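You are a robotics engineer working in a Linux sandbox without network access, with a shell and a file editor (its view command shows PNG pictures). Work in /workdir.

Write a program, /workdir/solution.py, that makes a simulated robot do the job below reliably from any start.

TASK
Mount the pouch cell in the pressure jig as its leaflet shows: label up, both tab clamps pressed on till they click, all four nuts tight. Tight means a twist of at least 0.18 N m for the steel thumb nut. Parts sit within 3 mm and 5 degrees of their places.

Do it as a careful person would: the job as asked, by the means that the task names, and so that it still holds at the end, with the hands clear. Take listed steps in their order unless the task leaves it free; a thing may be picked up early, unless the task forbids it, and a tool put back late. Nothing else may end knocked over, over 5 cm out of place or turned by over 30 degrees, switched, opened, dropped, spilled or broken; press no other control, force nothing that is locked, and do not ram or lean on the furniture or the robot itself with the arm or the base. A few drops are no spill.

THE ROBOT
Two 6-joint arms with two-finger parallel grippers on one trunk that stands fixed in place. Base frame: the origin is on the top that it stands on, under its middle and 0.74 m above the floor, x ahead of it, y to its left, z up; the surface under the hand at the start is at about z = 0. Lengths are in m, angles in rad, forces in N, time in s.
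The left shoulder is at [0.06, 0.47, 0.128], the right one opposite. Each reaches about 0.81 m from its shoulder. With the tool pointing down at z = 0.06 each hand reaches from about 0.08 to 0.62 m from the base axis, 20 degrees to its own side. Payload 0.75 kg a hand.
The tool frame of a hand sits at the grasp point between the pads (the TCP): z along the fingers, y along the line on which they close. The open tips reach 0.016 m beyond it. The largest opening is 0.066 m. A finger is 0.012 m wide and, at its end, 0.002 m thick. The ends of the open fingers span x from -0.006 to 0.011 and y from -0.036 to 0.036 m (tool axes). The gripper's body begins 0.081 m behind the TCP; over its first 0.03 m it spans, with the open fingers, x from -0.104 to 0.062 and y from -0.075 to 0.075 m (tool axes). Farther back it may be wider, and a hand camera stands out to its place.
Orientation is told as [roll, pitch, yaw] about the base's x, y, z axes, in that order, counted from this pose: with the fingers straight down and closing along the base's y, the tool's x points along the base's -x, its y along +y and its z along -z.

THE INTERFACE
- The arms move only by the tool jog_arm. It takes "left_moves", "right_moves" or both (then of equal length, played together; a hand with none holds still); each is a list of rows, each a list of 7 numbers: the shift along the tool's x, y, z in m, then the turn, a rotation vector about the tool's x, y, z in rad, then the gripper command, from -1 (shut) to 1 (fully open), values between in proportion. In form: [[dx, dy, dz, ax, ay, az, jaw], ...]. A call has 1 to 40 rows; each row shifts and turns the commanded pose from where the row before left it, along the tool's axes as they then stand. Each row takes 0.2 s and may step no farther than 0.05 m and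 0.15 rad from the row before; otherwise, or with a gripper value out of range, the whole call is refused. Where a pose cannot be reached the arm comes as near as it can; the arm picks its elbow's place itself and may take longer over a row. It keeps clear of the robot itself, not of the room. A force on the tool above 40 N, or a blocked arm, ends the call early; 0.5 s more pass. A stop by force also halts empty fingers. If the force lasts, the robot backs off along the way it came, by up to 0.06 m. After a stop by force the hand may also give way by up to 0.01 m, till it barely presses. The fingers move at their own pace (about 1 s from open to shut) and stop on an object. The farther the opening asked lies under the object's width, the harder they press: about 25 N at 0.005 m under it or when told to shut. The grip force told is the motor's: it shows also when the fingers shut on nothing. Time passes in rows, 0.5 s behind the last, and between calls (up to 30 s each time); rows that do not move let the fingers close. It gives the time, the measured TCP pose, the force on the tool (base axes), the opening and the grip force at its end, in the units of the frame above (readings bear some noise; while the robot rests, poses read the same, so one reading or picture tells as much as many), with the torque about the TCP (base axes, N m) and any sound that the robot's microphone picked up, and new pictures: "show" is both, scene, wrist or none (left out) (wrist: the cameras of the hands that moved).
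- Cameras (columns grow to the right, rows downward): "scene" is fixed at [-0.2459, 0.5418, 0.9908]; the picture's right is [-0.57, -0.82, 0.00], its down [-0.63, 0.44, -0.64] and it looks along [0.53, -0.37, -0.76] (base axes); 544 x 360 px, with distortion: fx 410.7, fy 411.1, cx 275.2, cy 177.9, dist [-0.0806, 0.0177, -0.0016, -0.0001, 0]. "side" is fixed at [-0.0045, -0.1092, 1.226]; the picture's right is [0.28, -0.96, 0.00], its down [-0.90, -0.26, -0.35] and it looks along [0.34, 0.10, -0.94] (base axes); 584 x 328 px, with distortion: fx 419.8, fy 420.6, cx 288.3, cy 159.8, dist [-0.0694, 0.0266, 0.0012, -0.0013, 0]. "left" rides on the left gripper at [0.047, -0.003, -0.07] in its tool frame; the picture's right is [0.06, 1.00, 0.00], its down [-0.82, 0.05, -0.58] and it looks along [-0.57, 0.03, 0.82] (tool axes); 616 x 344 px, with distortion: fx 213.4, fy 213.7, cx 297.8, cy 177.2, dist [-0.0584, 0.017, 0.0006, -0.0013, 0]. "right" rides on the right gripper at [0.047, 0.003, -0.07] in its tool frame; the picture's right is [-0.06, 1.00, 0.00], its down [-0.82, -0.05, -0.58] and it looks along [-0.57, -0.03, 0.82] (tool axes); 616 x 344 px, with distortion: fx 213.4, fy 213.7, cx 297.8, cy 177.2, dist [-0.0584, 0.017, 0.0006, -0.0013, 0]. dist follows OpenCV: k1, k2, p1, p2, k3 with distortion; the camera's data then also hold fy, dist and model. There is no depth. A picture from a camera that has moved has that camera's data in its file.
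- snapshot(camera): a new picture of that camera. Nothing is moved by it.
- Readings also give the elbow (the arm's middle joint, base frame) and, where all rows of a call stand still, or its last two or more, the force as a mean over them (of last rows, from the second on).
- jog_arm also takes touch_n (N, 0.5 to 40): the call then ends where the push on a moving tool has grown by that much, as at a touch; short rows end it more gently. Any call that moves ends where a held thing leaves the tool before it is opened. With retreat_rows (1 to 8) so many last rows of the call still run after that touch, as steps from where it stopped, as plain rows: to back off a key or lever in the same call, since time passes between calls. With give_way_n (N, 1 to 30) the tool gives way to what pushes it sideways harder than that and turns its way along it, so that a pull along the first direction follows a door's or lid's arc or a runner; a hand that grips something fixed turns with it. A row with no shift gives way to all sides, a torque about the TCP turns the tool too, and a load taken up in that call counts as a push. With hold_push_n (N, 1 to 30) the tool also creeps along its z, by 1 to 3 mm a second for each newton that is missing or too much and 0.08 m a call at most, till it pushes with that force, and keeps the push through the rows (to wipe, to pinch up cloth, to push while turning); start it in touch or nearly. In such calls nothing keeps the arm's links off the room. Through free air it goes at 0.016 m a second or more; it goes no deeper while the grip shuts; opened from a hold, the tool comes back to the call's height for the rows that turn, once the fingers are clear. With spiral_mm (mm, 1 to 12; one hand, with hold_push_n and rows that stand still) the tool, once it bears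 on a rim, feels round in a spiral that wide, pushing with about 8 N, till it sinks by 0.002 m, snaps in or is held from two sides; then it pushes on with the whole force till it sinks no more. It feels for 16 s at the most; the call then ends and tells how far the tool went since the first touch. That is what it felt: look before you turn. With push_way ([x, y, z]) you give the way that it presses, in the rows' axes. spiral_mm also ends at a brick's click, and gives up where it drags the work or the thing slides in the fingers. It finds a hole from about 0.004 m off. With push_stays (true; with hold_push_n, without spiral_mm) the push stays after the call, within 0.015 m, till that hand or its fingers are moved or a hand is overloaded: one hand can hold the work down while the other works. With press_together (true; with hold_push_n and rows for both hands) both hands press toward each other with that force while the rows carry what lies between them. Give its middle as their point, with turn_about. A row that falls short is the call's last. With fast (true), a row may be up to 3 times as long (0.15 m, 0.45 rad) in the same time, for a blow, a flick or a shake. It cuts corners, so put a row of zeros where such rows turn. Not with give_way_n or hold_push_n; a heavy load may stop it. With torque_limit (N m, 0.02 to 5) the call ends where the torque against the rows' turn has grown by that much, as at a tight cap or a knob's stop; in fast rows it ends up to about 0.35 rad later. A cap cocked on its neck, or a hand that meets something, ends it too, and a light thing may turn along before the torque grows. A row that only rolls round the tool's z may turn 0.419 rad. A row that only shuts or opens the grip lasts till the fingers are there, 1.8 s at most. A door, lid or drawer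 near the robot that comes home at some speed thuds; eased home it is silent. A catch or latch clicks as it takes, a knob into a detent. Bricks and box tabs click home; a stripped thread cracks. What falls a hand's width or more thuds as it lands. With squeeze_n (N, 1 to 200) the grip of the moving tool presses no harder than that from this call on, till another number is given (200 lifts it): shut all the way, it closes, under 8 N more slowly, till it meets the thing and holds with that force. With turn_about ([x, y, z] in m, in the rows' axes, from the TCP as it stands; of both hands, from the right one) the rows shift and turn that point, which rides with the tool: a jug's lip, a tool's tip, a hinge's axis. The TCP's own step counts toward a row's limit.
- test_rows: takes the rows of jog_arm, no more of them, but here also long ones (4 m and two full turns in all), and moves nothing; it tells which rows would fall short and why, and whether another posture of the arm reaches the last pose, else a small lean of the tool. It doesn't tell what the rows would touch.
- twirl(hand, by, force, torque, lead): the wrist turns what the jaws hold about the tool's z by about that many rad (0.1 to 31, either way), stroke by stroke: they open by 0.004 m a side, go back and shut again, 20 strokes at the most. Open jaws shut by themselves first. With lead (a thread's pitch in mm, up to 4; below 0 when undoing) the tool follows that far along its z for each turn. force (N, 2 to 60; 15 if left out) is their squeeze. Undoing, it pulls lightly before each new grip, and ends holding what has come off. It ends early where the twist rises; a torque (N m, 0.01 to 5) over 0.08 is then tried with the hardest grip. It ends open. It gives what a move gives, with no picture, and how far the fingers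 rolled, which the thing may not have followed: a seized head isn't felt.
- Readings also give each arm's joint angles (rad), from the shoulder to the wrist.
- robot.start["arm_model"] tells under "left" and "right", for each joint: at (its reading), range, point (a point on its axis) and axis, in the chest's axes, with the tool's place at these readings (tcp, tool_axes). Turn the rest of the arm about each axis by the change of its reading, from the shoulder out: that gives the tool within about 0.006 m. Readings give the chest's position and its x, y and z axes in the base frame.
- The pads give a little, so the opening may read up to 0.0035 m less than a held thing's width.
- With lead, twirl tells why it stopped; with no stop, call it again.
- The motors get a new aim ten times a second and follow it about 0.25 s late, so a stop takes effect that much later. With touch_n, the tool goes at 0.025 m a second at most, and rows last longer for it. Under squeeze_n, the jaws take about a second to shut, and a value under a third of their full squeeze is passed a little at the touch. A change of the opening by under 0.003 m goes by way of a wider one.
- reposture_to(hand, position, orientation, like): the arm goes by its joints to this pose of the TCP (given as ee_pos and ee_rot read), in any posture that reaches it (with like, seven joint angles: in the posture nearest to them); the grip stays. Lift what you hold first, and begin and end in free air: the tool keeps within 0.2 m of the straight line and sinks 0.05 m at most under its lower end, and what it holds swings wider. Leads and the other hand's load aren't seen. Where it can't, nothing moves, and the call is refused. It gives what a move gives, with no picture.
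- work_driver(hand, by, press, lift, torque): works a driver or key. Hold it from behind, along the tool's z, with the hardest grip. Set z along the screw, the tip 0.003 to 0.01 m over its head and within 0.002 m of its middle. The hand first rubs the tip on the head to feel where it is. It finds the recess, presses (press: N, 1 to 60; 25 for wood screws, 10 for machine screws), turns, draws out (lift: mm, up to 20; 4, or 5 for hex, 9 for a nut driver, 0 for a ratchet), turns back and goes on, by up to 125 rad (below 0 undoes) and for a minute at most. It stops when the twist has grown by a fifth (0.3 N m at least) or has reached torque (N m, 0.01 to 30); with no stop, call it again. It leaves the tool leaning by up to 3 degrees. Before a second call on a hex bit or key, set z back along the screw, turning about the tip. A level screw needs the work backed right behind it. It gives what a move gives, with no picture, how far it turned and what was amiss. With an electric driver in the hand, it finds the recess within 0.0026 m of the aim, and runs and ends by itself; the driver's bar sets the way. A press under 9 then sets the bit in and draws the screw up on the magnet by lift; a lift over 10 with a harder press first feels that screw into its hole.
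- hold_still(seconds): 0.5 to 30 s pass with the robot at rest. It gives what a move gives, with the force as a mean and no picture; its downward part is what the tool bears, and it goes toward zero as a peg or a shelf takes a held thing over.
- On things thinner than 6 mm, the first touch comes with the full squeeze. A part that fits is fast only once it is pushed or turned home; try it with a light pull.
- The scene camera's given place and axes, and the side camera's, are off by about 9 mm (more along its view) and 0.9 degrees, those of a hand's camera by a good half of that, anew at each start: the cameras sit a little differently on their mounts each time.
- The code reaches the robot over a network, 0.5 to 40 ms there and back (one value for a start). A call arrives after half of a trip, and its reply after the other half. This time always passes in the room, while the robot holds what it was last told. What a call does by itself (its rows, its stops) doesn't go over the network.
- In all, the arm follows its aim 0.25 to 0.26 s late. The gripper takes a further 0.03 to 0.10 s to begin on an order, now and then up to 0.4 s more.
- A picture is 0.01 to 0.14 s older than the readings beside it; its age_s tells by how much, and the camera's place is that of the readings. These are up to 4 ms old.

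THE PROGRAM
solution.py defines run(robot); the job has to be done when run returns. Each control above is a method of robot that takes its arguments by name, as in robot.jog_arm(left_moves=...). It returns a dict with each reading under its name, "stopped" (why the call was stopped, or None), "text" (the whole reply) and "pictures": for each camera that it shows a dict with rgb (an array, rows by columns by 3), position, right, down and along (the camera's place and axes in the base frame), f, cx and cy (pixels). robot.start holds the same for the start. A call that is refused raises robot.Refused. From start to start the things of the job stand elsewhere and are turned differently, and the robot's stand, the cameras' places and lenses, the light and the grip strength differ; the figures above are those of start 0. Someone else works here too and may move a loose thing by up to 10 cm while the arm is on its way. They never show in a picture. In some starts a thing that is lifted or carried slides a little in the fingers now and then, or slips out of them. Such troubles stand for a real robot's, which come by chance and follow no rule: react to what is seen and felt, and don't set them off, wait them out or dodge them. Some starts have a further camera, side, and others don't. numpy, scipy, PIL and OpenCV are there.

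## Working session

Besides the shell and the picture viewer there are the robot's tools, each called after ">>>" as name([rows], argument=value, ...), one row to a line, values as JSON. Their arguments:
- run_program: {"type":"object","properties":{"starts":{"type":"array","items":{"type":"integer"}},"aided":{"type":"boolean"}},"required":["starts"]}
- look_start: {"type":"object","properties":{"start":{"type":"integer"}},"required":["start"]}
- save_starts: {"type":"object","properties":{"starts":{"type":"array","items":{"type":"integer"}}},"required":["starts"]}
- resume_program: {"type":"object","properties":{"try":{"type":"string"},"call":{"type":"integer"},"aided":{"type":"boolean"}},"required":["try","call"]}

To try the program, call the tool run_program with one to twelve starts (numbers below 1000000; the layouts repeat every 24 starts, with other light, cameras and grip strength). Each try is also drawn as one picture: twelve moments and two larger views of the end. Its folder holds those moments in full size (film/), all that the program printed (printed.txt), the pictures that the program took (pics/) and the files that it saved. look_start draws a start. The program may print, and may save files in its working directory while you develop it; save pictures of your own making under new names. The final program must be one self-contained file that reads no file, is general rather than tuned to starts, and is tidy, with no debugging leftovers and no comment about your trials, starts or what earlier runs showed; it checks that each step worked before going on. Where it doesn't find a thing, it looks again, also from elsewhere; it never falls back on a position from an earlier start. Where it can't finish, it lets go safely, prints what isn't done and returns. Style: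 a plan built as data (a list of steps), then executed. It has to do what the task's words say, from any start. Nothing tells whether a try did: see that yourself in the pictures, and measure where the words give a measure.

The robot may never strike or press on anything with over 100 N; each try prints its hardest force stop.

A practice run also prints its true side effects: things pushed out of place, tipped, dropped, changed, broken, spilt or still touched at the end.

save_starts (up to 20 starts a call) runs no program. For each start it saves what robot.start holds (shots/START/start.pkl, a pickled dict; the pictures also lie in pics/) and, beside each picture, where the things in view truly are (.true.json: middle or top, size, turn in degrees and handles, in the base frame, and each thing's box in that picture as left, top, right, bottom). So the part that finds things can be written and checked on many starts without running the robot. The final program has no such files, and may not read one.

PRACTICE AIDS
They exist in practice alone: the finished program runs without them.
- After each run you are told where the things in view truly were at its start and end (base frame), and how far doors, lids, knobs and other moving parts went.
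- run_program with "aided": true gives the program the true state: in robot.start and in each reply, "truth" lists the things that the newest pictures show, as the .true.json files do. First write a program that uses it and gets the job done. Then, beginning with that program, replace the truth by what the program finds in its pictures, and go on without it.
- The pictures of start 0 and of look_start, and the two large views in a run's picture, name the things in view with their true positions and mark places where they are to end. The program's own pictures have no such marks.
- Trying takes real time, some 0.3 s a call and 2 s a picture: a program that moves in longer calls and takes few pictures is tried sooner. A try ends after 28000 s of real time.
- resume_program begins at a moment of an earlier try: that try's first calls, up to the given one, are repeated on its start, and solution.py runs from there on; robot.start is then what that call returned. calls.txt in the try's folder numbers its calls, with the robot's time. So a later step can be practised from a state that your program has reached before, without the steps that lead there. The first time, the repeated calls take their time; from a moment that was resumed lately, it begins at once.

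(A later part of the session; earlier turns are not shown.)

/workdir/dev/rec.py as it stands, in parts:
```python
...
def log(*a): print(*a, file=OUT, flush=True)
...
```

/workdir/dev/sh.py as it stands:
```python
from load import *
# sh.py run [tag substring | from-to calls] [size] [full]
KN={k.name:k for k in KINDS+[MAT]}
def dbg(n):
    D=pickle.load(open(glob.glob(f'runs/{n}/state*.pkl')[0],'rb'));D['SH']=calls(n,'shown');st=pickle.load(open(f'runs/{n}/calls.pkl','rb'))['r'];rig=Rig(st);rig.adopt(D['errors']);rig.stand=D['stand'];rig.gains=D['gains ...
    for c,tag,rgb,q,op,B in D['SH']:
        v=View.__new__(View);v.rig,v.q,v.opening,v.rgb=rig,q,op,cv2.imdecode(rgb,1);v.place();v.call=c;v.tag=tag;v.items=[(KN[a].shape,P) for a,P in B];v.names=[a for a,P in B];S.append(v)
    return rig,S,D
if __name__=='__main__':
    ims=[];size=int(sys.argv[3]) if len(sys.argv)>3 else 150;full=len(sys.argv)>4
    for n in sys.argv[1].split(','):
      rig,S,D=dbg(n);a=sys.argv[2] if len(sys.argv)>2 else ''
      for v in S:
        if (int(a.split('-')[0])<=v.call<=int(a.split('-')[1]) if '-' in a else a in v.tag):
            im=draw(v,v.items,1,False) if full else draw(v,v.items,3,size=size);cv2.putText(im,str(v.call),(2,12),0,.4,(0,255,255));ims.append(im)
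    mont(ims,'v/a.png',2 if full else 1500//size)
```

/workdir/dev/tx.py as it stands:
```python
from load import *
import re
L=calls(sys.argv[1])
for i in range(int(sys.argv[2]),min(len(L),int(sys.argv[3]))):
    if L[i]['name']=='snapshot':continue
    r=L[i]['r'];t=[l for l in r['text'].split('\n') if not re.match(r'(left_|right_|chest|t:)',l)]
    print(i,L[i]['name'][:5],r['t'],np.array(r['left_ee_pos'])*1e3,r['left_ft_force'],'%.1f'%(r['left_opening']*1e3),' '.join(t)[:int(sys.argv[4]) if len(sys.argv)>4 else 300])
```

>>> run_program(starts=[0,1,2,3,9,12], aided=true)

```text
start 0: the program ran to its end; ended at 157 s after 92 calls; force stops 0; side effects: none; picture: runs/025_start0/film.png
truly, at the start (base frame, m): jig base middle [0.307, 0.212, 0.056], turned 14.0 degrees; silicone pad middle [0.108, 0.233, 0.004], turned -144.0 degrees; silicone pad middle [0.156, 0.364, 0.004], turned -3.0 degrees; pouch cell middle [0.4, 0.422, 0.011], turned -37.0 degrees; pressure plate middle [0.475, 0.28, 0.02], turned -90.0 degrees; black top plate middle [0.475, 0.12, 0.021], turned -90.0 degrees; blue spring middle [0.336, 0.089, 0.021], turned -14.0 degrees; blue spring middle [0.174, 0.188, 0.015], turned -28.0 degrees; blue spring middle [0.274, 0.09, 0.021], turned -112.0 degrees; blue spring middle [0.419, -0.055, 0.021], turned -92.0 degrees; black tab clamp middle [0.535, 0.018, 0.016], turned 38.0 degrees; red tab clamp middle [0.299, 0.422, 0.016], turned -95.0 degrees; steel thumb nut middle [0.071, 0.107, 0.007], turned 79.0 degrees; steel thumb nut middle [0.134, 0.13, 0.007], turned 98.0 degrees; steel thumb nut middle [0.117, -0.058, 0.007], turned 43.0 degrees; steel thumb nut middle [0.505, -0.058, 0.013], turned 144.0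 degrees
truly, at the end (base frame, m): jig base middle [0.307, 0.212, 0.056], turned 14.0 degrees; silicone pad middle [0.108, 0.233, 0.004], turned -144.0 degrees; silicone pad middle [0.156, 0.364, 0.004], turned -3.0 degrees; pouch cell middle [0.4, 0.422, 0.011], turned -37.0 degrees; pressure plate middle [0.475, 0.28, 0.02], turned -90.0 degrees; black top plate middle [0.475, 0.12, 0.021], turned -90.0 degrees; blue spring middle [0.336, 0.089, 0.021], turned -14.0 degrees; blue spring middle [0.174, 0.188, 0.015], turned -28.0 degrees; blue spring middle [0.274, 0.09, 0.021], turned -112.0 degrees; blue spring middle [0.419, -0.055, 0.021], turned -92.0 degrees; black tab clamp middle [0.535, 0.018, 0.016], turned 38.0 degrees; red tab clamp middle [0.299, 0.422, 0.016], turned -95.0 degrees; steel thumb nut middle [0.071, 0.107, 0.007], turned 79.0 degrees; steel thumb nut middle [0.134, 0.13, 0.007], turned 98.0 degrees; steel thumb nut middle [0.117, -0.058, 0.007], turned 43.0 degrees; steel thumb nut middle [0.505, -0.058, 0.013], turned 144.0 degrees
lay in the lower pad: the arm did not get through: out of reach
lay in the lower pad: the arm did not get through: out of reach
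lay in the lower pad: the arm did not get through: out of reach
lay in the lower pad: the arm did not get through: out of reach
lay in the lower pad: the arm did not get through: out of reach
Not done: lay in the lower pad; lay in the cell, label up; press on the red clamp; press on the black clamp; lay in the upper pad; put on the pressure plate; put on spring 1; put on spring 2; put on spring 3; put on spring 4; put on the top plate; screw on nut 1; screw on nut 2; screw on nut 3; screw on nut 4; snug nut 1; snug nut 2; snug nut 3; snug nut 4; tighten nut 1; tighten nut 2; tighten nut 3; tighten nut 4

start 1: the program ran to its end; ended at 503 s after 371 calls; force stops 2, the hardest at 63 N; side effects: none; picture: runs/025_start1/film.png
truly, at the start (base frame, m): jig base middle [0.231, 0.228, 0.056], turned -142.0 degrees; silicone pad middle [0.239, 0.37, 0.01], turned -90.0 degrees; silicone pad middle [0.25, 0.457, 0.01], turned -172.0 degrees; pouch cell middle [0.486, 0.359, 0.011], turned -71.0 degrees; pressure plate middle [0.442, 0.242, 0.02], turned 176.0 degrees; black top plate middle [0.475, 0.12, 0.021], turned -90.0 degrees; blue spring middle [0.258, -0.034, 0.021], turned -111.0 degrees; blue spring middle [0.165, -0.139, 0.015], turned 87.0 degrees; blue spring middle [0.437, -0.043, 0.021], turned -92.0 degrees; blue spring middle [0.221, -0.054, 0.021], turned 122.0 degrees; black tab clamp middle [0.335, 0.08, 0.016], turned -162.0 degrees; red tab clamp middle [0.343, 0.456, 0.016], turned 29.0 degrees; steel thumb nut middle [0.353, 0.357, 0.013], turned 97.0 degrees; steel thumb nut middle [0.398, 0.019, 0.013], turned -167.0 degrees; steel thumb nut middle [0.533, -0.062, 0.013], turned 95.0 degrees; steel thumb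 nut middle [0.386, 0.085, 0.013], turned -23.0 degrees
truly, at the end (base frame, m): jig base middle [0.232, 0.227, 0.056], turned -142.0 degrees; silicone pad middle [0.246, 0.21, 0.026], turned -142.0 degrees; silicone pad middle [0.25, 0.457, 0.01], turned -171.0 degrees; pouch cell middle [0.235, 0.223, 0.035], turned -141.0 degrees; pressure plate middle [0.442, 0.242, 0.02], turned 177.0 degrees; black top plate middle [0.475, 0.12, 0.021], turned -90.0 degrees; blue spring middle [0.258, -0.034, 0.021], turned -111.0 degrees; blue spring middle [0.165, -0.139, 0.015], turned 87.0 degrees; blue spring middle [0.437, -0.043, 0.021], turned -92.0 degrees; blue spring middle [0.221, -0.054, 0.021], turned 123.0 degrees; black tab clamp middle [0.335, 0.08, 0.016], turned -162.0 degrees; red tab clamp middle [0.191, 0.254, 0.04], turned -140.0 degrees; steel thumb nut middle [0.353, 0.357, 0.013], turned 97.0 degrees; steel thumb nut middle [0.398, 0.019, 0.013], turned -167.0 degrees; steel thumb nut middle [0.533, -0.062, 0.013], turned 95.0 degrees; steel thumb nut middle [0.386, 0.085, 0.013], turned -23.0 degrees
lay in the cell, label up: the pouch cell is no longer where it was
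press on the red clamp: the red tab clamp has not clicked onto its terminal
press on the red clamp: the red tab clamp is no longer where it was
press on the red clamp: the arm did not get through: stopped in row 4 (left hand): the force on the tool passed its limit at 63 N (the readings are from after the stop); the commanded pose is now the measured one
press on the red clamp: the arm did not get through: stopped in row 4 (left hand): the force on the tool passed its limit at 61 N (the readings are from after the stop); the commanded pose is now the measured one
press on the red clamp: no loose red tab clamp is in sight
Not done: press on the red clamp; press on the black clamp; lay in the upper pad; put on the pressure plate; put on spring 1; put on spring 2; put on spring 3; put on spring 4; put on the top plate; screw on nut 1; screw on nut 2; screw on nut 3; screw on nut 4; snug nut 1; snug nut 2; snug nut 3; snug nut 4; tighten nut 1; tighten nut 2; tighten nut 3; tighten nut 4

start 2: the program ran to its end; ended at 1249 s after 701 calls; force stops 4, the hardest at 56 N; side effects: none; picture: runs/025_start2/film.png
truly, at the start (base frame, m): jig base middle [0.297, 0.21, 0.056], turned -90.0 degrees; silicone pad middle [0.124, 0.134, 0.004], turned -18.0 degrees; silicone pad middle [0.275, 0.469, 0.01], turned 69.0 degrees; pouch cell middle [0.41, 0.414, 0.011], turned 11.0 degrees; pressure plate middle [0.476, 0.237, 0.02], turned 73.0 degrees; black top plate middle [0.487, 0.099, 0.021], turned 2.0 degrees; blue spring middle [0.288, 0.366, 0.021], turned -23.0 degrees; blue spring middle [0.131, 0.309, 0.015], turned 138.0 degrees; blue spring middle [0.308, 0.301, 0.021], turned -171.0 degrees; blue spring middle [0.269, 0.107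, 0.021], turned -144.0 degrees; black tab clamp middle [0.328, 0.081, 0.016], turned -124.0 degrees; red tab clamp middle [0.245, 0.305, 0.016], turned -62.0 degrees; steel thumb nut middle [0.164, 0.211, 0.007], turned 131.0 degrees; steel thumb nut middle [0.555, -0.072, 0.007], turned 141.0 degrees; steel thumb nut middle [0.205, 0.024, 0.011], turned 21.0 degrees; steel thumb nut middle [0.395, -0.026, 0.013], turned 77.0 degrees
truly, at the end (base frame, m): jig base middle [0.298, 0.21, 0.056], turned -90.0 degrees; silicone pad middle [0.32, 0.21, 0.026], turned 90.0 degrees; silicone pad middle [0.32, 0.209, 0.044], turned 90.0 degrees; pouch cell middle [0.302, 0.209, 0.035], turned -90.0 degrees; pressure plate middle [0.321, 0.21, 0.061], turned 90.0 degrees; black top plate middle [0.32, 0.209, 0.101], turned -90.0 degrees; blue spring middle [0.35, 0.259, 0.071], turned -23.0 degrees; blue spring middle [0.29, 0.159, 0.07], turned 157.0 degrees; blue spring middle [0.29, 0.259, 0.071], turned 44.0 degrees; blue spring middle [0.35, 0.159, 0.07], turned -23.0 degrees; black tab clamp middle [0.252, 0.226, 0.041], turned -90.0 degrees; red tab clamp middle [0.252, 0.194, 0.041], turned -89.0 degrees; steel thumb nut middle [0.35, 0.16, 0.102], turned -108.0 degrees; steel thumb nut middle [0.29, 0.16, 0.1], turned -82.0 degrees; steel thumb nut middle [0.35, 0.26, 0.103], turned 55.0 degrees; steel thumb nut middle [0.29, 0.26, 0.101], turned 57.0 degrees
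put on the pressure plate: the pressure plate is no longer where it was
screw on nut 4: the nut is not to be seen on its post
screw on nut 4: the arm did not get through: stopped in row 16 (left hand): the force on the tool passed its limit at 47 N (the readings are from after the stop); the commanded pose is now the measured one
screw on nut 4: the arm did not get through: stopped in row 19 (left hand): the force on the tool passed its limit at 55 N (the readings are from after the stop); the commanded pose is now the measured one
screw on nut 4: the arm did not get through: stopped in row 10 (left hand): the force on the tool passed its limit at 49 N (the readings are from after the stop); the commanded pose is now the measured one
screw on nut 4: the arm did not get through: stopped in row 22 (left hand): the force on the tool passed its limit at 56 N (the readings are from after the stop); the commanded pose is now the measured one
Not done: screw on nut 4; snug nut 1; snug nut 2; snug nut 3; snug nut 4; tighten nut 1; tighten nut 2; tighten nut 3; tighten nut 4

start 3: the program ran to its end; ended at 1418 s after 838 calls; force stops 3, the hardest at 61 N; side effects: none; picture: runs/025_start3/film.png
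truly, at the start (base frame, m): jig base middle [0.288, 0.202, 0.056], turned -180.0 degrees; silicone pad middle [0.235, 0.359, 0.01], turned -11.0 degrees; silicone pad middle [0.243, 0.454, 0.01], turned -54.0 degrees; pouch cell middle [0.371, 0.354, 0.011], turned -2.0 degrees; pressure plate middle [0.475, 0.28, 0.02], turned -90.0 degrees; black top plate middle [0.475, 0.12, 0.021], turned -90.0 degrees; blue spring middle [0.225, 0.057, 0.021], turned 79.0 degrees; blue spring middle [0.284, -0.076, 0.021], turned -77.0 degrees; blue spring middle [0.475, -0.089, 0.015], turned 150.0 degrees; blue spring middle [0.113, -0.019, 0.015], turned 98.0 degrees; black tab clamp middle [0.406, 0.104, 0.016], turned -142.0 degrees; red tab clamp middle [0.555, 0.17, 0.01], turned 168.0 degrees; steel thumb nut middle [0.181, 0.227, 0.007], turned -95.0 degrees; steel thumb nut middle [0.041, 0.083, 0.007], turned -121.0 degrees; steel thumb nut middle [0.384, -0.033, 0.013], turned -88.0 degrees; steel thumb nut middle [0.117, 0.199, 0.007], turned 104.0 degrees
truly, at the end (base frame, m): jig base middle [0.282, 0.203, 0.056], turned 174.0 degrees; silicone pad middle [0.279, 0.181, 0.025], turned -5.0 degrees; silicone pad middle [0.279, 0.181, 0.043], turned 174.0 degrees; pouch cell middle [0.281, 0.199, 0.034], turned 175.0 degrees; pressure plate middle [0.28, 0.181, 0.061], turned 174.0 degrees; black top plate middle [0.28, 0.18, 0.1], turned 175.0 degrees; blue spring middle [0.332, 0.206, 0.07], turned 62.0 degrees; blue spring middle [0.227, 0.155, 0.07], turned -29.0 degrees; blue spring middle [0.327, 0.145, 0.07], turned 151.0 degrees; blue spring middle [0.233, 0.215, 0.071], turned 95.0 degrees; black tab clamp middle [0.302, 0.247, 0.041], turned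 175.0 degrees; red tab clamp middle [0.27, 0.25, 0.041], turned 175.0 degrees; steel thumb nut middle [0.227, 0.155, 0.101], turned 118.0 degrees; steel thumb nut middle [0.233, 0.215, 0.101], turned -173.0 degrees; steel thumb nut middle [0.332, 0.205, 0.1], turned -57.0 degrees; steel thumb nut middle [0.326, 0.146, 0.1], turned 17.0 degrees
screw on nut 2: the arm did not get through: out of reach
screw on nut 4: the thumb nut has turned too far in the fingers
screw on nut 4: the arm did not get through: stopped in row 18 (left hand): the held thing left the tool; the commanded pose is now the measured one
screw on nut 4: the arm did not get through: stopped in row 12 (left hand): the force on the tool passed its limit at 45 N (the readings are from after the stop); the commanded pose is now the measured one
screw on nut 4: the arm did not get through: stopped in row 15 (left hand): the force on the tool passed its limit at 61 N (the readings are from after the stop); the commanded pose is now the measured one
screw on nut 4: the arm did not get through: stopped in row 15 (left hand): the force on the tool passed its limit at 48 N (the readings are from after the stop); the commanded pose is now the measured one
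Not done: screw on nut 4; snug nut 1; snug nut 2; snug nut 3; snug nut 4; tighten nut 1; tighten nut 2; tighten nut 3; tighten nut 4

start 9: the program ran to its end; ended at 296 s after 199 calls; force stops 0; side effects: none; picture: runs/025_start9/film.png
truly, at the start (base frame, m): jig base middle [0.298, 0.21, 0.056], turned -90.0 degrees; silicone pad middle [0.19, 0.428, 0.008], turned -172.0 degrees; silicone pad middle [0.309, 0.441, 0.01], turned 99.0 degrees; pouch cell middle [0.176, 0.211, 0.005], turned 4.0 degrees; pressure plate middle [0.491, 0.345, 0.02], turned 88.0 degrees; black top plate middle [0.475, 0.12, 0.021], turned -90.0 degrees; blue spring middle [0.563, 0.175, 0.007], turned 92.0 degrees; blue spring middle [0.163, 0.11, 0.015], turned -40.0 degrees; blue spring middle [0.537, -0.058, 0.021], turned -92.0 degrees; blue spring middle [0.408, -0.095, 0.007], turned 0.0 degrees; black tab clamp middle [0.208, -0.028, 0.013], turned -66.0 degrees; red tab clamp middle [0.387, 0.383, 0.016], turned -68.0 degrees; steel thumb nut middle [0.526, 0.02, 0.013], turned -123.0 degrees; steel thumb nut middle [0.272, -0.072, 0.013], turned -47.0 degrees; steel thumb nut middle [0.191, 0.316, 0.007], turned -174.0 degrees; steel thumb nut middle [0.411, -0.005, 0.013], turned 83.0 degrees
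truly, at the end (base frame, m): jig base middle [0.297, 0.21, 0.056], turned -90.0 degrees; silicone pad middle [0.19, 0.428, 0.008], turned -172.0 degrees; silicone pad middle [0.32, 0.21, 0.026], turned 90.0 degrees; pouch cell middle [0.302, 0.21, 0.035], turned -90.0 degrees; pressure plate middle [0.491, 0.345, 0.02], turned 88.0 degrees; black top plate middle [0.475, 0.12, 0.021], turned -90.0 degrees; blue spring middle [0.563, 0.175, 0.007], turned 92.0 degrees; blue spring middle [0.163, 0.11, 0.015], turned -40.0 degrees; blue spring middle [0.537, -0.058, 0.021], turned -92.0 degrees; blue spring middle [0.408, -0.095, 0.007], turned 0.0 degrees; black tab clamp middle [0.251, 0.226, 0.041], turned -90.0 degrees; red tab clamp middle [0.251, 0.194, 0.041], turned -90.0 degrees; steel thumb nut middle [0.526, 0.02, 0.013], turned -123.0 degrees; steel thumb nut middle [0.272, -0.072, 0.013], turned -47.0 degrees; steel thumb nut middle [0.191, 0.316, 0.007], turned -174.0 degrees; steel thumb nut middle [0.411, -0.005, 0.013], turned 83.0 degrees
lay in the upper pad: the arm did not get through: out of reach
lay in the upper pad: the arm did not get through: out of reach
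lay in the upper pad: the arm did not get through: out of reach
lay in the upper pad: the arm did not get through: out of reach
lay in the upper pad: the arm did not get through: out of reach
Not done: lay in the upper pad; put on the pressure plate; put on spring 1; put on spring 2; put on spring 3; put on spring 4; put on the top plate; screw on nut 1; screw on nut 2; screw on nut 3; screw on nut 4; snug nut 1; snug nut 2; snug nut 3; snug nut 4; tighten nut 1; tighten nut 2; tighten nut 3; tighten nut 4

start 12: the program ran to its end; ended at 1372 s after 821 calls; force stops 3, the hardest at 60 N; side effects: none; picture: runs/025_start12/film.png
truly, at the start (base frame, m): jig base middle [0.346, 0.228, 0.056], turned 8.0 degrees; silicone pad middle [0.131, 0.223, 0.004], turned 117.0 degrees; silicone pad middle [0.212, 0.427, 0.01], turned 5.0 degrees; pouch cell middle [0.122, 0.339, 0.005], turned 16.0 degrees; pressure plate middle [0.368, 0.393, 0.02], turned -108.0 degrees; black top plate middle [0.475, 0.12, 0.021], turned -90.0 degrees; blue spring middle [0.261, 0.351, 0.021], turned 144.0 degrees; blue spring middle [0.391, -0.012, 0.021], turned -24.0 degrees; blue spring middle [0.526, -0.07, 0.021], turned -37.0 degrees; blue spring middle [0.4, -0.076, 0.021], turned -117.0 degrees; black tab clamp middle [0.338, -0.074, 0.016], turned 47.0 degrees; red tab clamp middle [0.511, 0.381, 0.016], turned 64.0 degrees; steel thumb nut middle [0.153, 0.099, 0.007], turned 138.0 degrees; steel thumb nut middle [0.261, -0.068, 0.013], turned -125.0 degrees; steel thumb nut middle [0.438, 0.009, 0.013], turned -141.0 degrees; steel thumb nut middle [0.323, 0.101, 0.013], turned -100.0 degrees
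truly, at the end (base frame, m): jig base middle [0.355, 0.227, 0.056], turned 3.0 degrees; silicone pad middle [0.354, 0.25, 0.044], turned -177.0 degrees; silicone pad middle [0.354, 0.249, 0.026], turned -177.0 degrees; pouch cell middle [0.355, 0.232, 0.035], turned 3.0 degrees; pressure plate middle [0.354, 0.25, 0.061], turned -177.0 degrees; black top plate middle [0.355, 0.249, 0.101], turned -177.0 degrees; blue spring middle [0.306, 0.216, 0.071], turned 133.0 degrees; blue spring middle [0.405, 0.222, 0.071], turned 9.0 degrees; blue spring middle [0.303, 0.276, 0.07], turned -66.0 degrees; blue spring middle [0.402, 0.281, 0.07], turned -93.0 degrees; black tab clamp middle [0.342, 0.18, 0.041], turned 3.0 degrees; red tab clamp middle [0.374, 0.182, 0.041], turned 3.0 degrees; steel thumb nut middle [0.303, 0.276, 0.1], turned 68.0 degrees; steel thumb nut middle [0.402, 0.282, 0.1], turned 4.0 degrees; steel thumb nut middle [0.306, 0.217, 0.101], turned 68.0 degrees; steel thumb nut middle [0.406, 0.222, 0.102], turned 3.0 degrees
lay in the lower pad: the silicone pad is no longer where it was
screw on nut 4: the thumb nut has turned too far in the fingers
screw on nut 4: the arm did not get through: stopped in row 19 (left hand): the held thing left the tool; the commanded pose is now the measured one
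screw on nut 4: the arm did not get through: stopped in row 19 (left hand): the force on the tool passed its limit at 41 N (the readings are from after the stop); the commanded pose is now the measured one
screw on nut 4: the arm did not get through: stopped in row 14 (left hand): the force on the tool passed its limit at 46 N (the readings are from after the stop); the commanded pose is now the measured one
screw on nut 4: the arm did not get through: stopped in row 15 (left hand): the force on the tool passed its limit at 60 N (the readings are from after the stop); the commanded pose is now the measured one
Not done: screw on nut 4; snug nut 1; snug nut 2; snug nut 3; snug nut 4; tighten nut 1; tighten nut 2; tighten nut 3; tighten nut 4
```

```bash
cd /workdir; awk 'NR%6==0' /tmp/mem.log | tr '\n' ';'; echo; for r in runs/025*; do echo "#### $r"; grep 'TROUBLE\|CRASH\|STOP\|HEARD\|Error' $r/log.txt | cut -c1-250 | head -20; grep '^==' $r/log.txt | tail -1; done
```

```text
19:01:21 1389 13 0.96;19:03:22 1709 13 5.38;19:05:22 1130 12 1.50;19:07:22 1119 11 0.52;19:09:23 996 9 0.33;19:11:23 996 9 0.49;19:13:23 1003 9 0.51;19:15:23 770 7 0.15;19:17:23 772 7 0.29;19:19:24 779 7 0.13;19:21:24 786 7 0.02;19:23:24 782 7 0.02;19:25:24 788 7 0.21;19:27:24 817 7 0.25;19:29:25 804 7 0.16;19:31:25 816 7 0.36;19:33:25 834 7 0.95;19:35:25 709 5 1.05;
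#### runs/025_start0
   STOP [44] chest axes: [[1.0, 0.0, 0.0], [0.0, 1.0, 0.0], [0.0, 0.0, 1.0]]
TROUBLE lay in the lower pad the arm did not get through: out of reach [44] ['lay_in', 'bring', 'fetch', 'take', 'travel', 'swing', 'follow', 'play']
   STOP [55] chest axes: [[1.0, 0.0, 0.0], [0.0, 1.0, 0.0], [0.0, 0.0, 1.0]]
TROUBLE lay in the lower pad the arm did not get through: out of reach [55] ['lay_in', 'bring', 'fetch', 'take', 'travel', 'swing', 'follow', 'play']
   STOP [66] chest axes: [[1.0, 0.0, 0.0], [0.0, 1.0, 0.0], [0.0, 0.0, 1.0]]
TROUBLE lay in the lower pad the arm did not get through: out of reach [66] ['lay_in', 'bring', 'fetch', 'take', 'travel', 'swing', 'follow', 'play']
   STOP [77] chest axes: [[1.0, 0.0, 0.0], [0.0, 1.0, 0.0], [0.0, 0.0, 1.0]]
TROUBLE lay in the lower pad the arm did not get through: out of reach [77] ['lay_in', 'bring', 'fetch', 'take', 'travel', 'swing', 'follow', 'play']
   STOP [88] chest axes: [[1.0, 0.0, 0.0], [0.0, 1.0, 0.0], [0.0, 0.0, 1.0]]
TROUBLE lay in the lower pad the arm did not get through: out of reach [88] ['lay_in', 'bring', 'fetch', 'take', 'travel', 'swing', 'follow', 'play']
== lay in the lower pad [37] 35.1 19:03
#### runs/025_start1
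TROUBLE lay in the cell, label up the pouch cell is no longer where it was [70] ['lay_in', 'bring', 'fetch', 'take', 'confirm']
   HEARD ['snap'] [201]
TROUBLE press on the red clamp the red tab clamp has not clicked onto its terminal [210] ['clip_on']
TROUBLE press on the red clamp the red tab clamp is no longer where it was [222] ['clip_on', 'bring', 'fetch', 'take', 'confirm']
   HEARD ['pop'] [236]
   STOP [236] stopped in row 4 (left hand): the force on the tool passed its limit at 63 N (the readings are from after the stop); the commanded pose is now the measured one
TROUBLE press on the red clamp the arm did not get through: stopped in row 4 (left hand): the force on the tool passed its limit at 63 N (the readings are from after the stop); the commanded pose is now the measured one [236] ['clip_on', 'bring', 'fe
   STOP [250] stopped in row 4 (left hand): the force on the tool passed its limit at 61 N (the readings are from after the stop); the commanded pose is now the measured one
TROUBLE press on the red clamp the arm did not get through: stopped in row 4 (left hand): the force on the tool passed its limit at 61 N (the readings are from after the stop); the commanded pose is now the measured one [250] ['clip_on', 'bring', 'fe
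TROUBLE press on the red clamp no loose red tab clamp is in sight [369] ['clip_on', 'bring', 'fetch', 'find']
== press on the red clamp [146] 205.5 19:06
#### runs/025_start12
TROUBLE lay in the lower pad the silicone pad is no longer where it was [45] ['lay_in', 'bring', 'fetch', 'take', 'confirm']
   HEARD ['snap'] [187]
   HEARD ['snap'] [223]
TROUBLE screw on nut 4 the thumb nut has turned too far in the fingers [722] ['screw_on', 'enter', 'sight']
   STOP [776] stopped in row 19 (left hand): the held thing left the tool; the commanded pose is now the measured one
TROUBLE screw on nut 4 the arm did not get through: stopped in row 19 (left hand): the held thing left the tool; the commanded pose is now the measured one [776] ['screw_on', 'turn_nut', 'follow', 'play']
   STOP [795] stopped in row 19 (left hand): the force on the tool passed its limit at 41 N (the readings are from after the stop); the commanded pose is now the measured one
TROUBLE screw on nut 4 the arm did not get through: stopped in row 19 (left hand): the force on the tool passed its limit at 41 N (the readings are from after the stop); the commanded pose is now the measured one [795] ['screw_on', 'bring', 'fetch', 
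   STOP [806] stopped in row 14 (left hand): the force on the tool passed its limit at 46 N (the readings are from after the stop); the commanded pose is now the measured one
TROUBLE screw on nut 4 the arm did not get through: stopped in row 14 (left hand): the force on the tool passed its limit at 46 N (the readings are from after the stop); the commanded pose is now the measured one [806] ['screw_on', 'bring', 'fetch', 
   STOP [817] stopped in row 15 (left hand): the force on the tool passed its limit at 60 N (the readings are from after the stop); the commanded pose is now the measured one
TROUBLE screw on nut 4 the arm did not get through: stopped in row 15 (left hand): the force on the tool passed its limit at 60 N (the readings are from after the stop); the commanded pose is now the measured one [817] ['screw_on', 'bring', 'fetch', 
== screw on nut 4 [684] 1062.8 19:27
#### runs/025_start2
   HEARD ['snap'] [113]
   HEARD ['snap'] [147]
TROUBLE put on the pressure plate the pressure plate is no longer where it was [188] ['thread_on', 'bring', 'fetch', 'take', 'confirm']
TROUBLE screw on nut 4 the nut is not to be seen on its post [645] ['screw_on', 'wind_back', 'spot_nut']
   STOP [664] stopped in row 16 (left hand): the force on the tool passed its limit at 47 N (the readings are from after the stop); the commanded pose is now the measured one
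TROUBLE screw on nut 4 the arm did not get through: stopped in row 16 (left hand): the force on the tool passed its limit at 47 N (the readings are from after the stop); the commanded pose is now the measured one [664] ['screw_on', 'bring', 'fetch', 
   STOP [675] stopped in row 19 (left hand): the force on the tool passed its limit at 55 N (the readings are from after the stop); the commanded pose is now the measured one
TROUBLE screw on nut 4 the arm did not get through: stopped in row 19 (left hand): the force on the tool passed its limit at 55 N (the readings are from after the stop); the commanded pose is now the measured one [675] ['screw_on', 'bring', 'fetch', 
   STOP [686] stopped in row 10 (left hand): the force on the tool passed its limit at 49 N (the readings are from after the stop); the commanded pose is now the measured one
TROUBLE screw on nut 4 the arm did not get through: stopped in row 10 (left hand): the force on the tool passed its limit at 49 N (the readings are from after the stop); the commanded pose is now the measured one [686] ['screw_on', 'bring', 'fetch', 
   STOP [697] stopped in row 22 (left hand): the force on the tool passed its limit at 56 N (the readings are from after the stop); the commanded pose is now the measured one
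TROUBLE screw on nut 4 the arm did not get through: stopped in row 22 (left hand): the force on the tool passed its limit at 56 N (the readings are from after the stop); the commanded pose is now the measured one [697] ['screw_on', 'bring', 'fetch', 
== screw on nut 4 [584] 957.1 19:26
#### runs/025_start3
   HEARD ['snap'] [134]
   HEARD ['snap'] [258]
   STOP [597] chest axes: [[1.0, 0.0, 0.0], [0.0, 1.0, 0.0], [0.0, 0.0, 1.0]]
TROUBLE screw on nut 2 the arm did not get through: out of reach [597] ['screw_on', 'bring', 'fetch', 'take', 'glide', 'follow', 'play']
TROUBLE screw on nut 4 the thumb nut has turned too far in the fingers [737] ['screw_on', 'bring', 'sight']
   STOP [793] stopped in row 18 (left hand): the held thing left the tool; the commanded pose is now the measured one
TROUBLE screw on nut 4 the arm did not get through: stopped in row 18 (left hand): the held thing left the tool; the commanded pose is now the measured one [793] ['screw_on', 'turn_nut', 'follow', 'play']
   STOP [812] stopped in row 12 (left hand): the force on the tool passed its limit at 45 N (the readings are from after the stop); the commanded pose is now the measured one
TROUBLE screw on nut 4 the arm did not get through: stopped in row 12 (left hand): the force on the tool passed its limit at 45 N (the readings are from after the stop); the commanded pose is now the measured one [812] ['screw_on', 'bring', 'fetch', 
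   STOP [823] stopped in row 15 (left hand): the force on the tool passed its limit at 61 N (the readings are from after the stop); the commanded pose is now the measured one
TROUBLE screw on nut 4 the arm did not get through: stopped in row 15 (left hand): the force on the tool passed its limit at 61 N (the readings are from after the stop); the commanded pose is now the measured one [823] ['screw_on', 'bring', 'fetch', 
   STOP [834] stopped in row 15 (left hand): the force on the tool passed its limit at 48 N (the readings are from after the stop); the commanded pose is now the measured one
TROUBLE screw on nut 4 the arm did not get through: stopped in row 15 (left hand): the force on the tool passed its limit at 48 N (the readings are from after the stop); the commanded pose is now the measured one [834] ['screw_on', 'bring', 'fetch', 
== screw on nut 4 [718] 1138.6 19:28
#### runs/025_start9
   HEARD ['snap'] [114]
   HEARD ['snap'] [140]
   STOP [151] chest axes: [[1.0, 0.0, 0.0], [0.0, 1.0, 0.0], [0.0, 0.0, 1.0]]
TROUBLE lay in the upper pad the arm did not get through: out of reach [151] ['lay_in', 'bring', 'fetch', 'take', 'travel', 'swing', 'follow', 'play']
   STOP [162] chest axes: [[1.0, 0.0, 0.0], [0.0, 1.0, 0.0], [0.0, 0.0, 1.0]]
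TROUBLE lay in the upper pad the arm did not get through: out of reach [162] ['lay_in', 'bring', 'fetch', 'take', 'travel', 'swing', 'follow', 'play']
   STOP [173] chest axes: [[1.0, 0.0, 0.0], [0.0, 1.0, 0.0], [0.0, 0.0, 1.0]]
TROUBLE lay in the upper pad the arm did not get through: out of reach [173] ['lay_in', 'bring', 'fetch', 'take', 'travel', 'swing', 'follow', 'play']
   STOP [184] chest axes: [[1.0, 0.0, 0.0], [0.0, 1.0, 0.0], [0.0, 0.0, 1.0]]
TROUBLE lay in the upper pad the arm did not get through: out of reach [184] ['lay_in', 'bring', 'fetch', 'take', 'travel', 'swing', 'follow', 'play']
   STOP [195] chest axes: [[1.0, 0.0, 0.0], [0.0, 1.0, 0.0], [0.0, 0.0, 1.0]]
TROUBLE lay in the upper pad the arm did not get through: out of reach [195] ['lay_in', 'bring', 'fetch', 'take', 'travel', 'swing', 'follow', 'play']
== lay in the upper pad [144] 216.2 19:07
```

```bash
cd /workdir && cat > st <<'EOF'
#!/bin/bash
# st batch : troubles of each run, short
for r in runs/$1*; do echo "## ${r#runs/} $(grep '^==' $r/log.txt | tail -1)"; grep 'TROUBLE\|CRASH\|HEARD.*\(pop\|thud\|crack\)\|Error' $r/log.txt | sed "s/the arm did not get through: //; s/(the readings are from after the stop)//; s/; the commanded pose is now the measured one//; s/stopped in row [0-9]* (left hand): //; s/TROUBLE//; s/'//g; s/, follow, play//; s/bring, fetch, //" | cut -c1-170 | head -${2:-6}; done
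EOF
chmod +x st; ./lg 025_start2 'on nut 3' 'TROUBLE' | grep -v 'jig \[\|confirm\|settle' | cut -c1-150;  ./lg 025_start2 'TROUBLE screw on nut 4 the nut' 'STOP' | cut -c1-150;  python dev/sh.py 025_start2 636-663 150 full
```

```text
== screw on nut 3 [516] 819.7 19:21
 inspect thumb nut [557.  -75.5   6.5] moved [ 0.6 -0.7 -0.6] lean 0 score 0.60
 plan None (6.6, 45)
  closed 25.1 18.8N
  hold [-2.8 -4.4 -2.1] [-8.3  1.5  0.1] 0.38/0.35 n20 open 25.3 [531]
  hold [-0.1  0.6 -0.3] [2.  0.4 0. ] 0.56/0.56 n1 open 25.5 [533]
 inspect thumb nut [490.3 216.8  12.5] moved [-0.8 -2.3 -2.2] lean 0 score 0.81
 plan 0.0 None
  closed 27.4 19.8N
  hold [ 2.3 -1.5 -2.6] [-2.6 -4.5  0. ] 0.50/0.44 n20 open 27.4 [553]
  hold [-0.1  0.2  0.6] [-0.4  0.2  0. ] 0.57/0.57 n1 open 27.4 [555]
  hold [-0.1  0.   0.3] [-0.3  0.2 -0. ] 0.58/0.58 n1 open 27.4 [557]
  room at seat 10.9
   enter [0. 0.] [-0.1  0.1  2.8] [1.2, -2.5, 4.9]
   turn 2.7 z 78.5 T -0.007 lag -0.9 op 27.0 [ 2.5 -0.6 11.9] [4.1, -6.5, -0.1]
   nut [ 0.5 -0.5  1.2] z 79.7 0.64 [563] [(290, 160, 107, 107.0), (297, 210, 56, -90.0)]
   turn 5.5 z 78.0 T -0.041 lag -3.1 op 27.0 [ 4.7  0.2 10.8] [0.9, -1.2, 0.0]
   nut [-0.  -0.2  0.4] z 78.4 0.61 [566] [(290, 160, 106, 152.0), (297, 210, 56, -90.0)]
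   turn 5.5 z 77.1 T 0.058 lag 0.9 op 27.2 [ 2.3 -0.1 11.7] [1.5, -3.6, 0.1]
   nut [-0.2 -0.3  0.2] z 77.3 0.63 [569] [(290, 160, 105, -161.0), (297, 210, 56, -90.0)]
   turn 5.5 z 76.1 T 0.051 lag -1.6 op 26.7 [ 3.  -0.2 11.8] [0.4, 0.5, -0.5]
   nut [-0.4 -0.3  0.2] z 76.3 0.61 [572] [(290, 160, 104, -113.0), (297, 210, 56, -90.0)]
   turn 5.5 z 75.1 T 0.032 lag 1.6 op 25.5 [ 2.9  0.1 11.5] [3.8, -4.5, 0.6]
   nut [-0.6 -0.4  0.1] z 75.2 0.61 [575] [(290, 160, 103, -54.0), (297, 210, 56, -90.0)]
   turn 5.5 z 74.0 T 0.061 lag 0.9 op 25.1 [ 2.4 -0.  10.8] [3.8, -5.1, 2.4]
   nut [-0.6 -0.5 -0.1] z 74.0 0.58 [578] [(290, 160, 102, -8.0), (297, 210, 56, -90.0)]
   turn 5.5 z 72.9 T 0.091 lag 1.8 op 25.3 [ 1.4 -0.  11. ] [5.6, -5.7, 1.9]
   nut [-0.9 -0.5 -0.1] z 72.8 0.53 [581] [(290, 160, 101, 37.0), (297, 210, 56, -90.0)]
   turn 2.1 z 72.5 T 0.002 lag -0.9 op 25.3 [ 1.4 -0.  11.4] [-2.4, 3.5, 0.3]
== screw on nut 4 [584] 957.1 19:26
 inspect thumb nut [206.4  22.2  10.2] moved [-0.5  0.6 -0.3] lean 37 score 0.35
 plan 30.0 (0.7, 17)
  closed 25.3 19.1N
  hold [-0.5  0.2  0.3] [ 0.1 -0.2 -0. ] 0.32/0.32 n1 open 25.3 [602]
  hold [-0.4  0.6  1.9] [-0.1  1.1 -0. ] 0.22/0.20 n20 open 25.3 [604]
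 inspect thumb nut [181.7  19.    7.2] moved [ 0.8 -0.2 -2.1] lean 0 score 0.62
 plan 0.0 None
  closed 25.4 18.3N
  hold [-2.1  1.8 -2.9] [2.5 0.9 0. ] 0.48/0.41 n20 open 25.4 [623]
  hold [ 0.2 -0.1  0.9] [ 2.7  1.6 -0. ] 0.48/0.48 n1 open 25.4 [625]
  hold [-0.   0.2  0.2] [ 0.8  0.2 -0. ] 0.46/0.46 n1 open 25.4 [627]
  room at seat 10.6
   enter [0. 0.] [ 1.1 -1.2  1.2] [-2.9, 2.1, -3.8]
   turn 2.9 z 78.4 T 0.047 lag 1.8 op 25.4 [ 3.3 -0.1 13.1] [0.0, -0.3, 4.6]
   nut [ 1.9 -0.5  0.5] z 78.9 0.63 [633] [(350, 260, 107, -126.0), (298, 210, 56, -90.0)]
   turn 5.5 z 77.6 T 0.036 lag 1.4 op 25.1 [ 1.9 -0.2 10.3] [3.0, -4.1, -0.7]
   nut [ 2.4 -0.7  0.5] z 78.1 0.60 [636] [(350, 260, 106, -80.0), (298, 210, 56, -90.0)]
   turn 5.5 z 76.7 T 0.015 lag -3.2 op 25.1 [ 2.5 -0.2 11.1] [5.1, -3.8, 3.5]
   nut [ 2.8 -0.8  0.5] z 77.2 0.63 [639] [(350, 260, 105, -36.0), (298, 210, 56, -90.0)]
   turn 5.5 z 75.9 T -0.005 lag 0.4 op 25.1 [ 2.2 -0.2 11.4] [3.5, -3.5, 1.1]
   nut [ 3.2 -1.1  0.4] z 76.3 0.61 [642] [(350, 260, 104, 10.0), (298, 210, 56, -90.0)]
   turn 5.5 z 75.0 T -0.014 lag -1.5 op 25.2 [ 2.2 -0.3 10.7] [3.8, -3.0, 1.2]
   nut [ 4.  -1.  -0.1] z 74.9 0.57 [645] [(350, 260, 103, 55.0), (298, 210, 56, -90.0)]
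TROUBLE screw on nut 4 the nut is not to be seen on its post [645] ['screw_on', 'wind_back', 'spot_nut']
TROUBLE screw on nut 4 the nut is not to be seen on its post [645] ['screw_on', 'wind_back', 'spot_nut']
  jig [ 0.  -0.   0.9] [-0.4  0.1  0. ] 0.40
 VERIFY 1 [ 4.4 -1.6 -1.4] [-1.8  0.1  0. ] 0.65 [651]
  jig [ 0.2 -0.1 -1.6] [ 0.4 -0.7 -0.3] 0.26
 VERIFY 3 [3.7 0.4 1.4] [ 1.7  2.  -0. ] 0.61 [657]
 inspect thumb nut [346.2 258.9  13.3] moved [ -7.6   1.7 -88.8] lean 1 score 0.50
 plan None (13.6, 26)
   STOP [664] stopped in row 16 (left hand): the force on the tool passed its limit at 47 N (the readings are from after the stop); the commanded pose
```

```bash
cd /workdir && python dev/tx.py 025_start0 44 45 500; python dev/tx.py 025_start9 151 152 500;  python dev/tx.py 025_start3 597 598 500; grep -h -B2 'STOP' runs/025_start0/log.txt runs/025_start9/log.txt | grep 'inspect\|plan' | sed -n '1,2p;11,12p'; ./lg 025_start1 'red clamp' TROUBLE | sed '/TROUBLE/q' | tail -13 | cut -c1-120; for s in 3 12; do echo; ./lg 025_start$s '== screw on nut 4' STOP | grep -v 'confirm\|settle\|jig \[' | sed '/TROUBLE/q' | cut -c1-120; done; grep -h ' enter' runs/025*/log.txt | awk '{print $2,$3,$4}' | cut -d']' -f1 | sort | uniq -c
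```

```text
44 jog_a 77.3 [158.1 362.8  97.5] [0.3, 0.2, 4.4] 66.0 left hand out of reach, approached as far as the arm can: row 14 (row 14: the arm would meet the robot's body; short by 0.01 m and 0.0 rad) left joints allow a turn about the tool's z of: [0.0, -2.443]
151 jog_a 226.8 [205.6 413.4  76.8] [0.8, 0.4, 2.8] 66.0 left hand out of reach, approached as far as the arm can: row 1 (row 1: the arm would meet the robot's body; short by 0.011 m and 0.157 rad) left joints allow a turn about the tool's z of: [1.222, 0.0]
597 jog_a 886.2 [38.7 81.5 20.6] [-0.2, -1.8, 4.7] 43.0 left hand out of reach, approached as far as the arm can: row 5 (row 5: the arm would meet the robot's body; short by 0.007 m and 0.017 rad) left joints allow a turn about the tool's z of: [0.175, 0.0]
 inspect silicone pad [158.4 364.5   4.1] moved [ 0.1 -0.   0.2] lean 0 score 0.79
 plan None (0.7, 15)
 inspect silicone pad [193.8 433.6   7.9] moved [-0.  -0.1 -0.2] lean 7 score 0.62
 plan None (11.8, 49)
   settle 2 [ 0.3 -0.3 -0.2] bias [-0.5  1.3  0.6]
   enter [0. 0.] [ 0.4 -1.   0.2] [3.3, -4.0, -1.1]
   clip 2.5 [-1.4 -1.  -0.2] [-3.9, 4.1, 7.1]
   clip 4.0 [-1.4 -1.  -0.5] [-3.4, 3.5, 8.9]
   clip 6.0 [-1.3 -1.2 -0.6] [-2.8, 5.2, 19.1]
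   clip 8.0 [-1.3 -1.2 -0.7] [-8.5, 13.3, 23.8]
   HEARD ['snap'] [201]
   pressed [-1.6 -0.6 -0.3] [-4.2, 6.5, 15.7]
  jig [0.4 0.4 0.3] [ 0.1 -0.1 -0.1] 0.53
 VERIFY 1 [-0.5  0.   0.5] [ 1.7 -0.5  3.7] 0.55 [204]
  jig [ 0.  -0.2  0.5] [ 0.  -0.1 -0. ] 0.49
 VERIFY 3 [-0.6  0.3  1.4] [ 0.8 -0.   3.9] 0.50 [210]
TROUBLE press on the red clamp the red tab clamp has not clicked onto its terminal [210] ['clip_on']

== screw on nut 4 [718] 1138.6 19:28
 inspect thumb nut [110.6 196.8   7.2] moved [-0.  -0.1 -0.2] lean 0 score 0.61
 plan 0.0 None
  closed 25.3 26.1N
  hold [-1.8  2.8 -3.2] [ 1.3  0.1 -0. ] 0.59/0.47 n20 open 25.3 [735]
  hold [-2.9  3.7 -0. ] [16.  11.3  0.1] 0.46/0.45 n20 open 25.3 [737]
TROUBLE screw on nut 4 the thumb nut has turned too far in the fingers [737] ['screw_on', 'bring', 'sight']

== screw on nut 4 [684] 1062.8 19:27
 inspect thumb nut [145.8  94.6   7.1] moved [-0.1 -0.1 -0. ] lean 0 score 0.60
 plan 0.0 None
  closed 25.7 19.8N
  hold [-1.8 -0.9 -1.2] [-0.2  0.9  0. ] 0.42/0.41 n20 open 25.7 [702]
  hold [0.2 0.  0.5] [-0.4  2.4 -0. ] 0.50/0.50 n1 open 25.7 [704]
  hold [-0.2 -0.  -0.1] [-0.3  0.5  0. ] 0.52/0.52 n1 open 25.7 [706]
  room at seat 9.8
   enter [0. 0.] [ 0.4 -0.8  5.2] [-1.6, 1.9, 9.2]
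  hold [0.2 0.3 0.7] [-0.5  3.4  0. ] 0.54/0.54 n1 open 25.3 [710]
   enter [0. 0.] [ 0.8 -0.2  5.8] [-0.2, 2.0, 10.1]
  hold [0.1 0.1 0.7] [-0.3  1.7 -0. ] 0.52/0.52 n1 open 25.3 [714]
   enter [0.7 0. ] [ 0.9 -0.5  5.7] [-0.7, 1.1, 10.2]
  hold [-1.2 -0.4 -0.3] [-2.   4.7 -0. ] 0.49/0.49 n1 open 25.3 [718]
   enter [0.  0.7] [-0.2  0.4  4.6] [-2.2, 1.3, 7.9]
  hold [0.4 0.2 1.5] [ 0.2  2.6 -0. ] 0.41/0.41 n1 open 25.6 [722]
TROUBLE screw on nut 4 the thumb nut has turned too far in the fingers [722] ['screw_on', 'enter', 'sight']
     43 [0. 0.
      1 [0. 0.7
      2 [0.7 0. 
```

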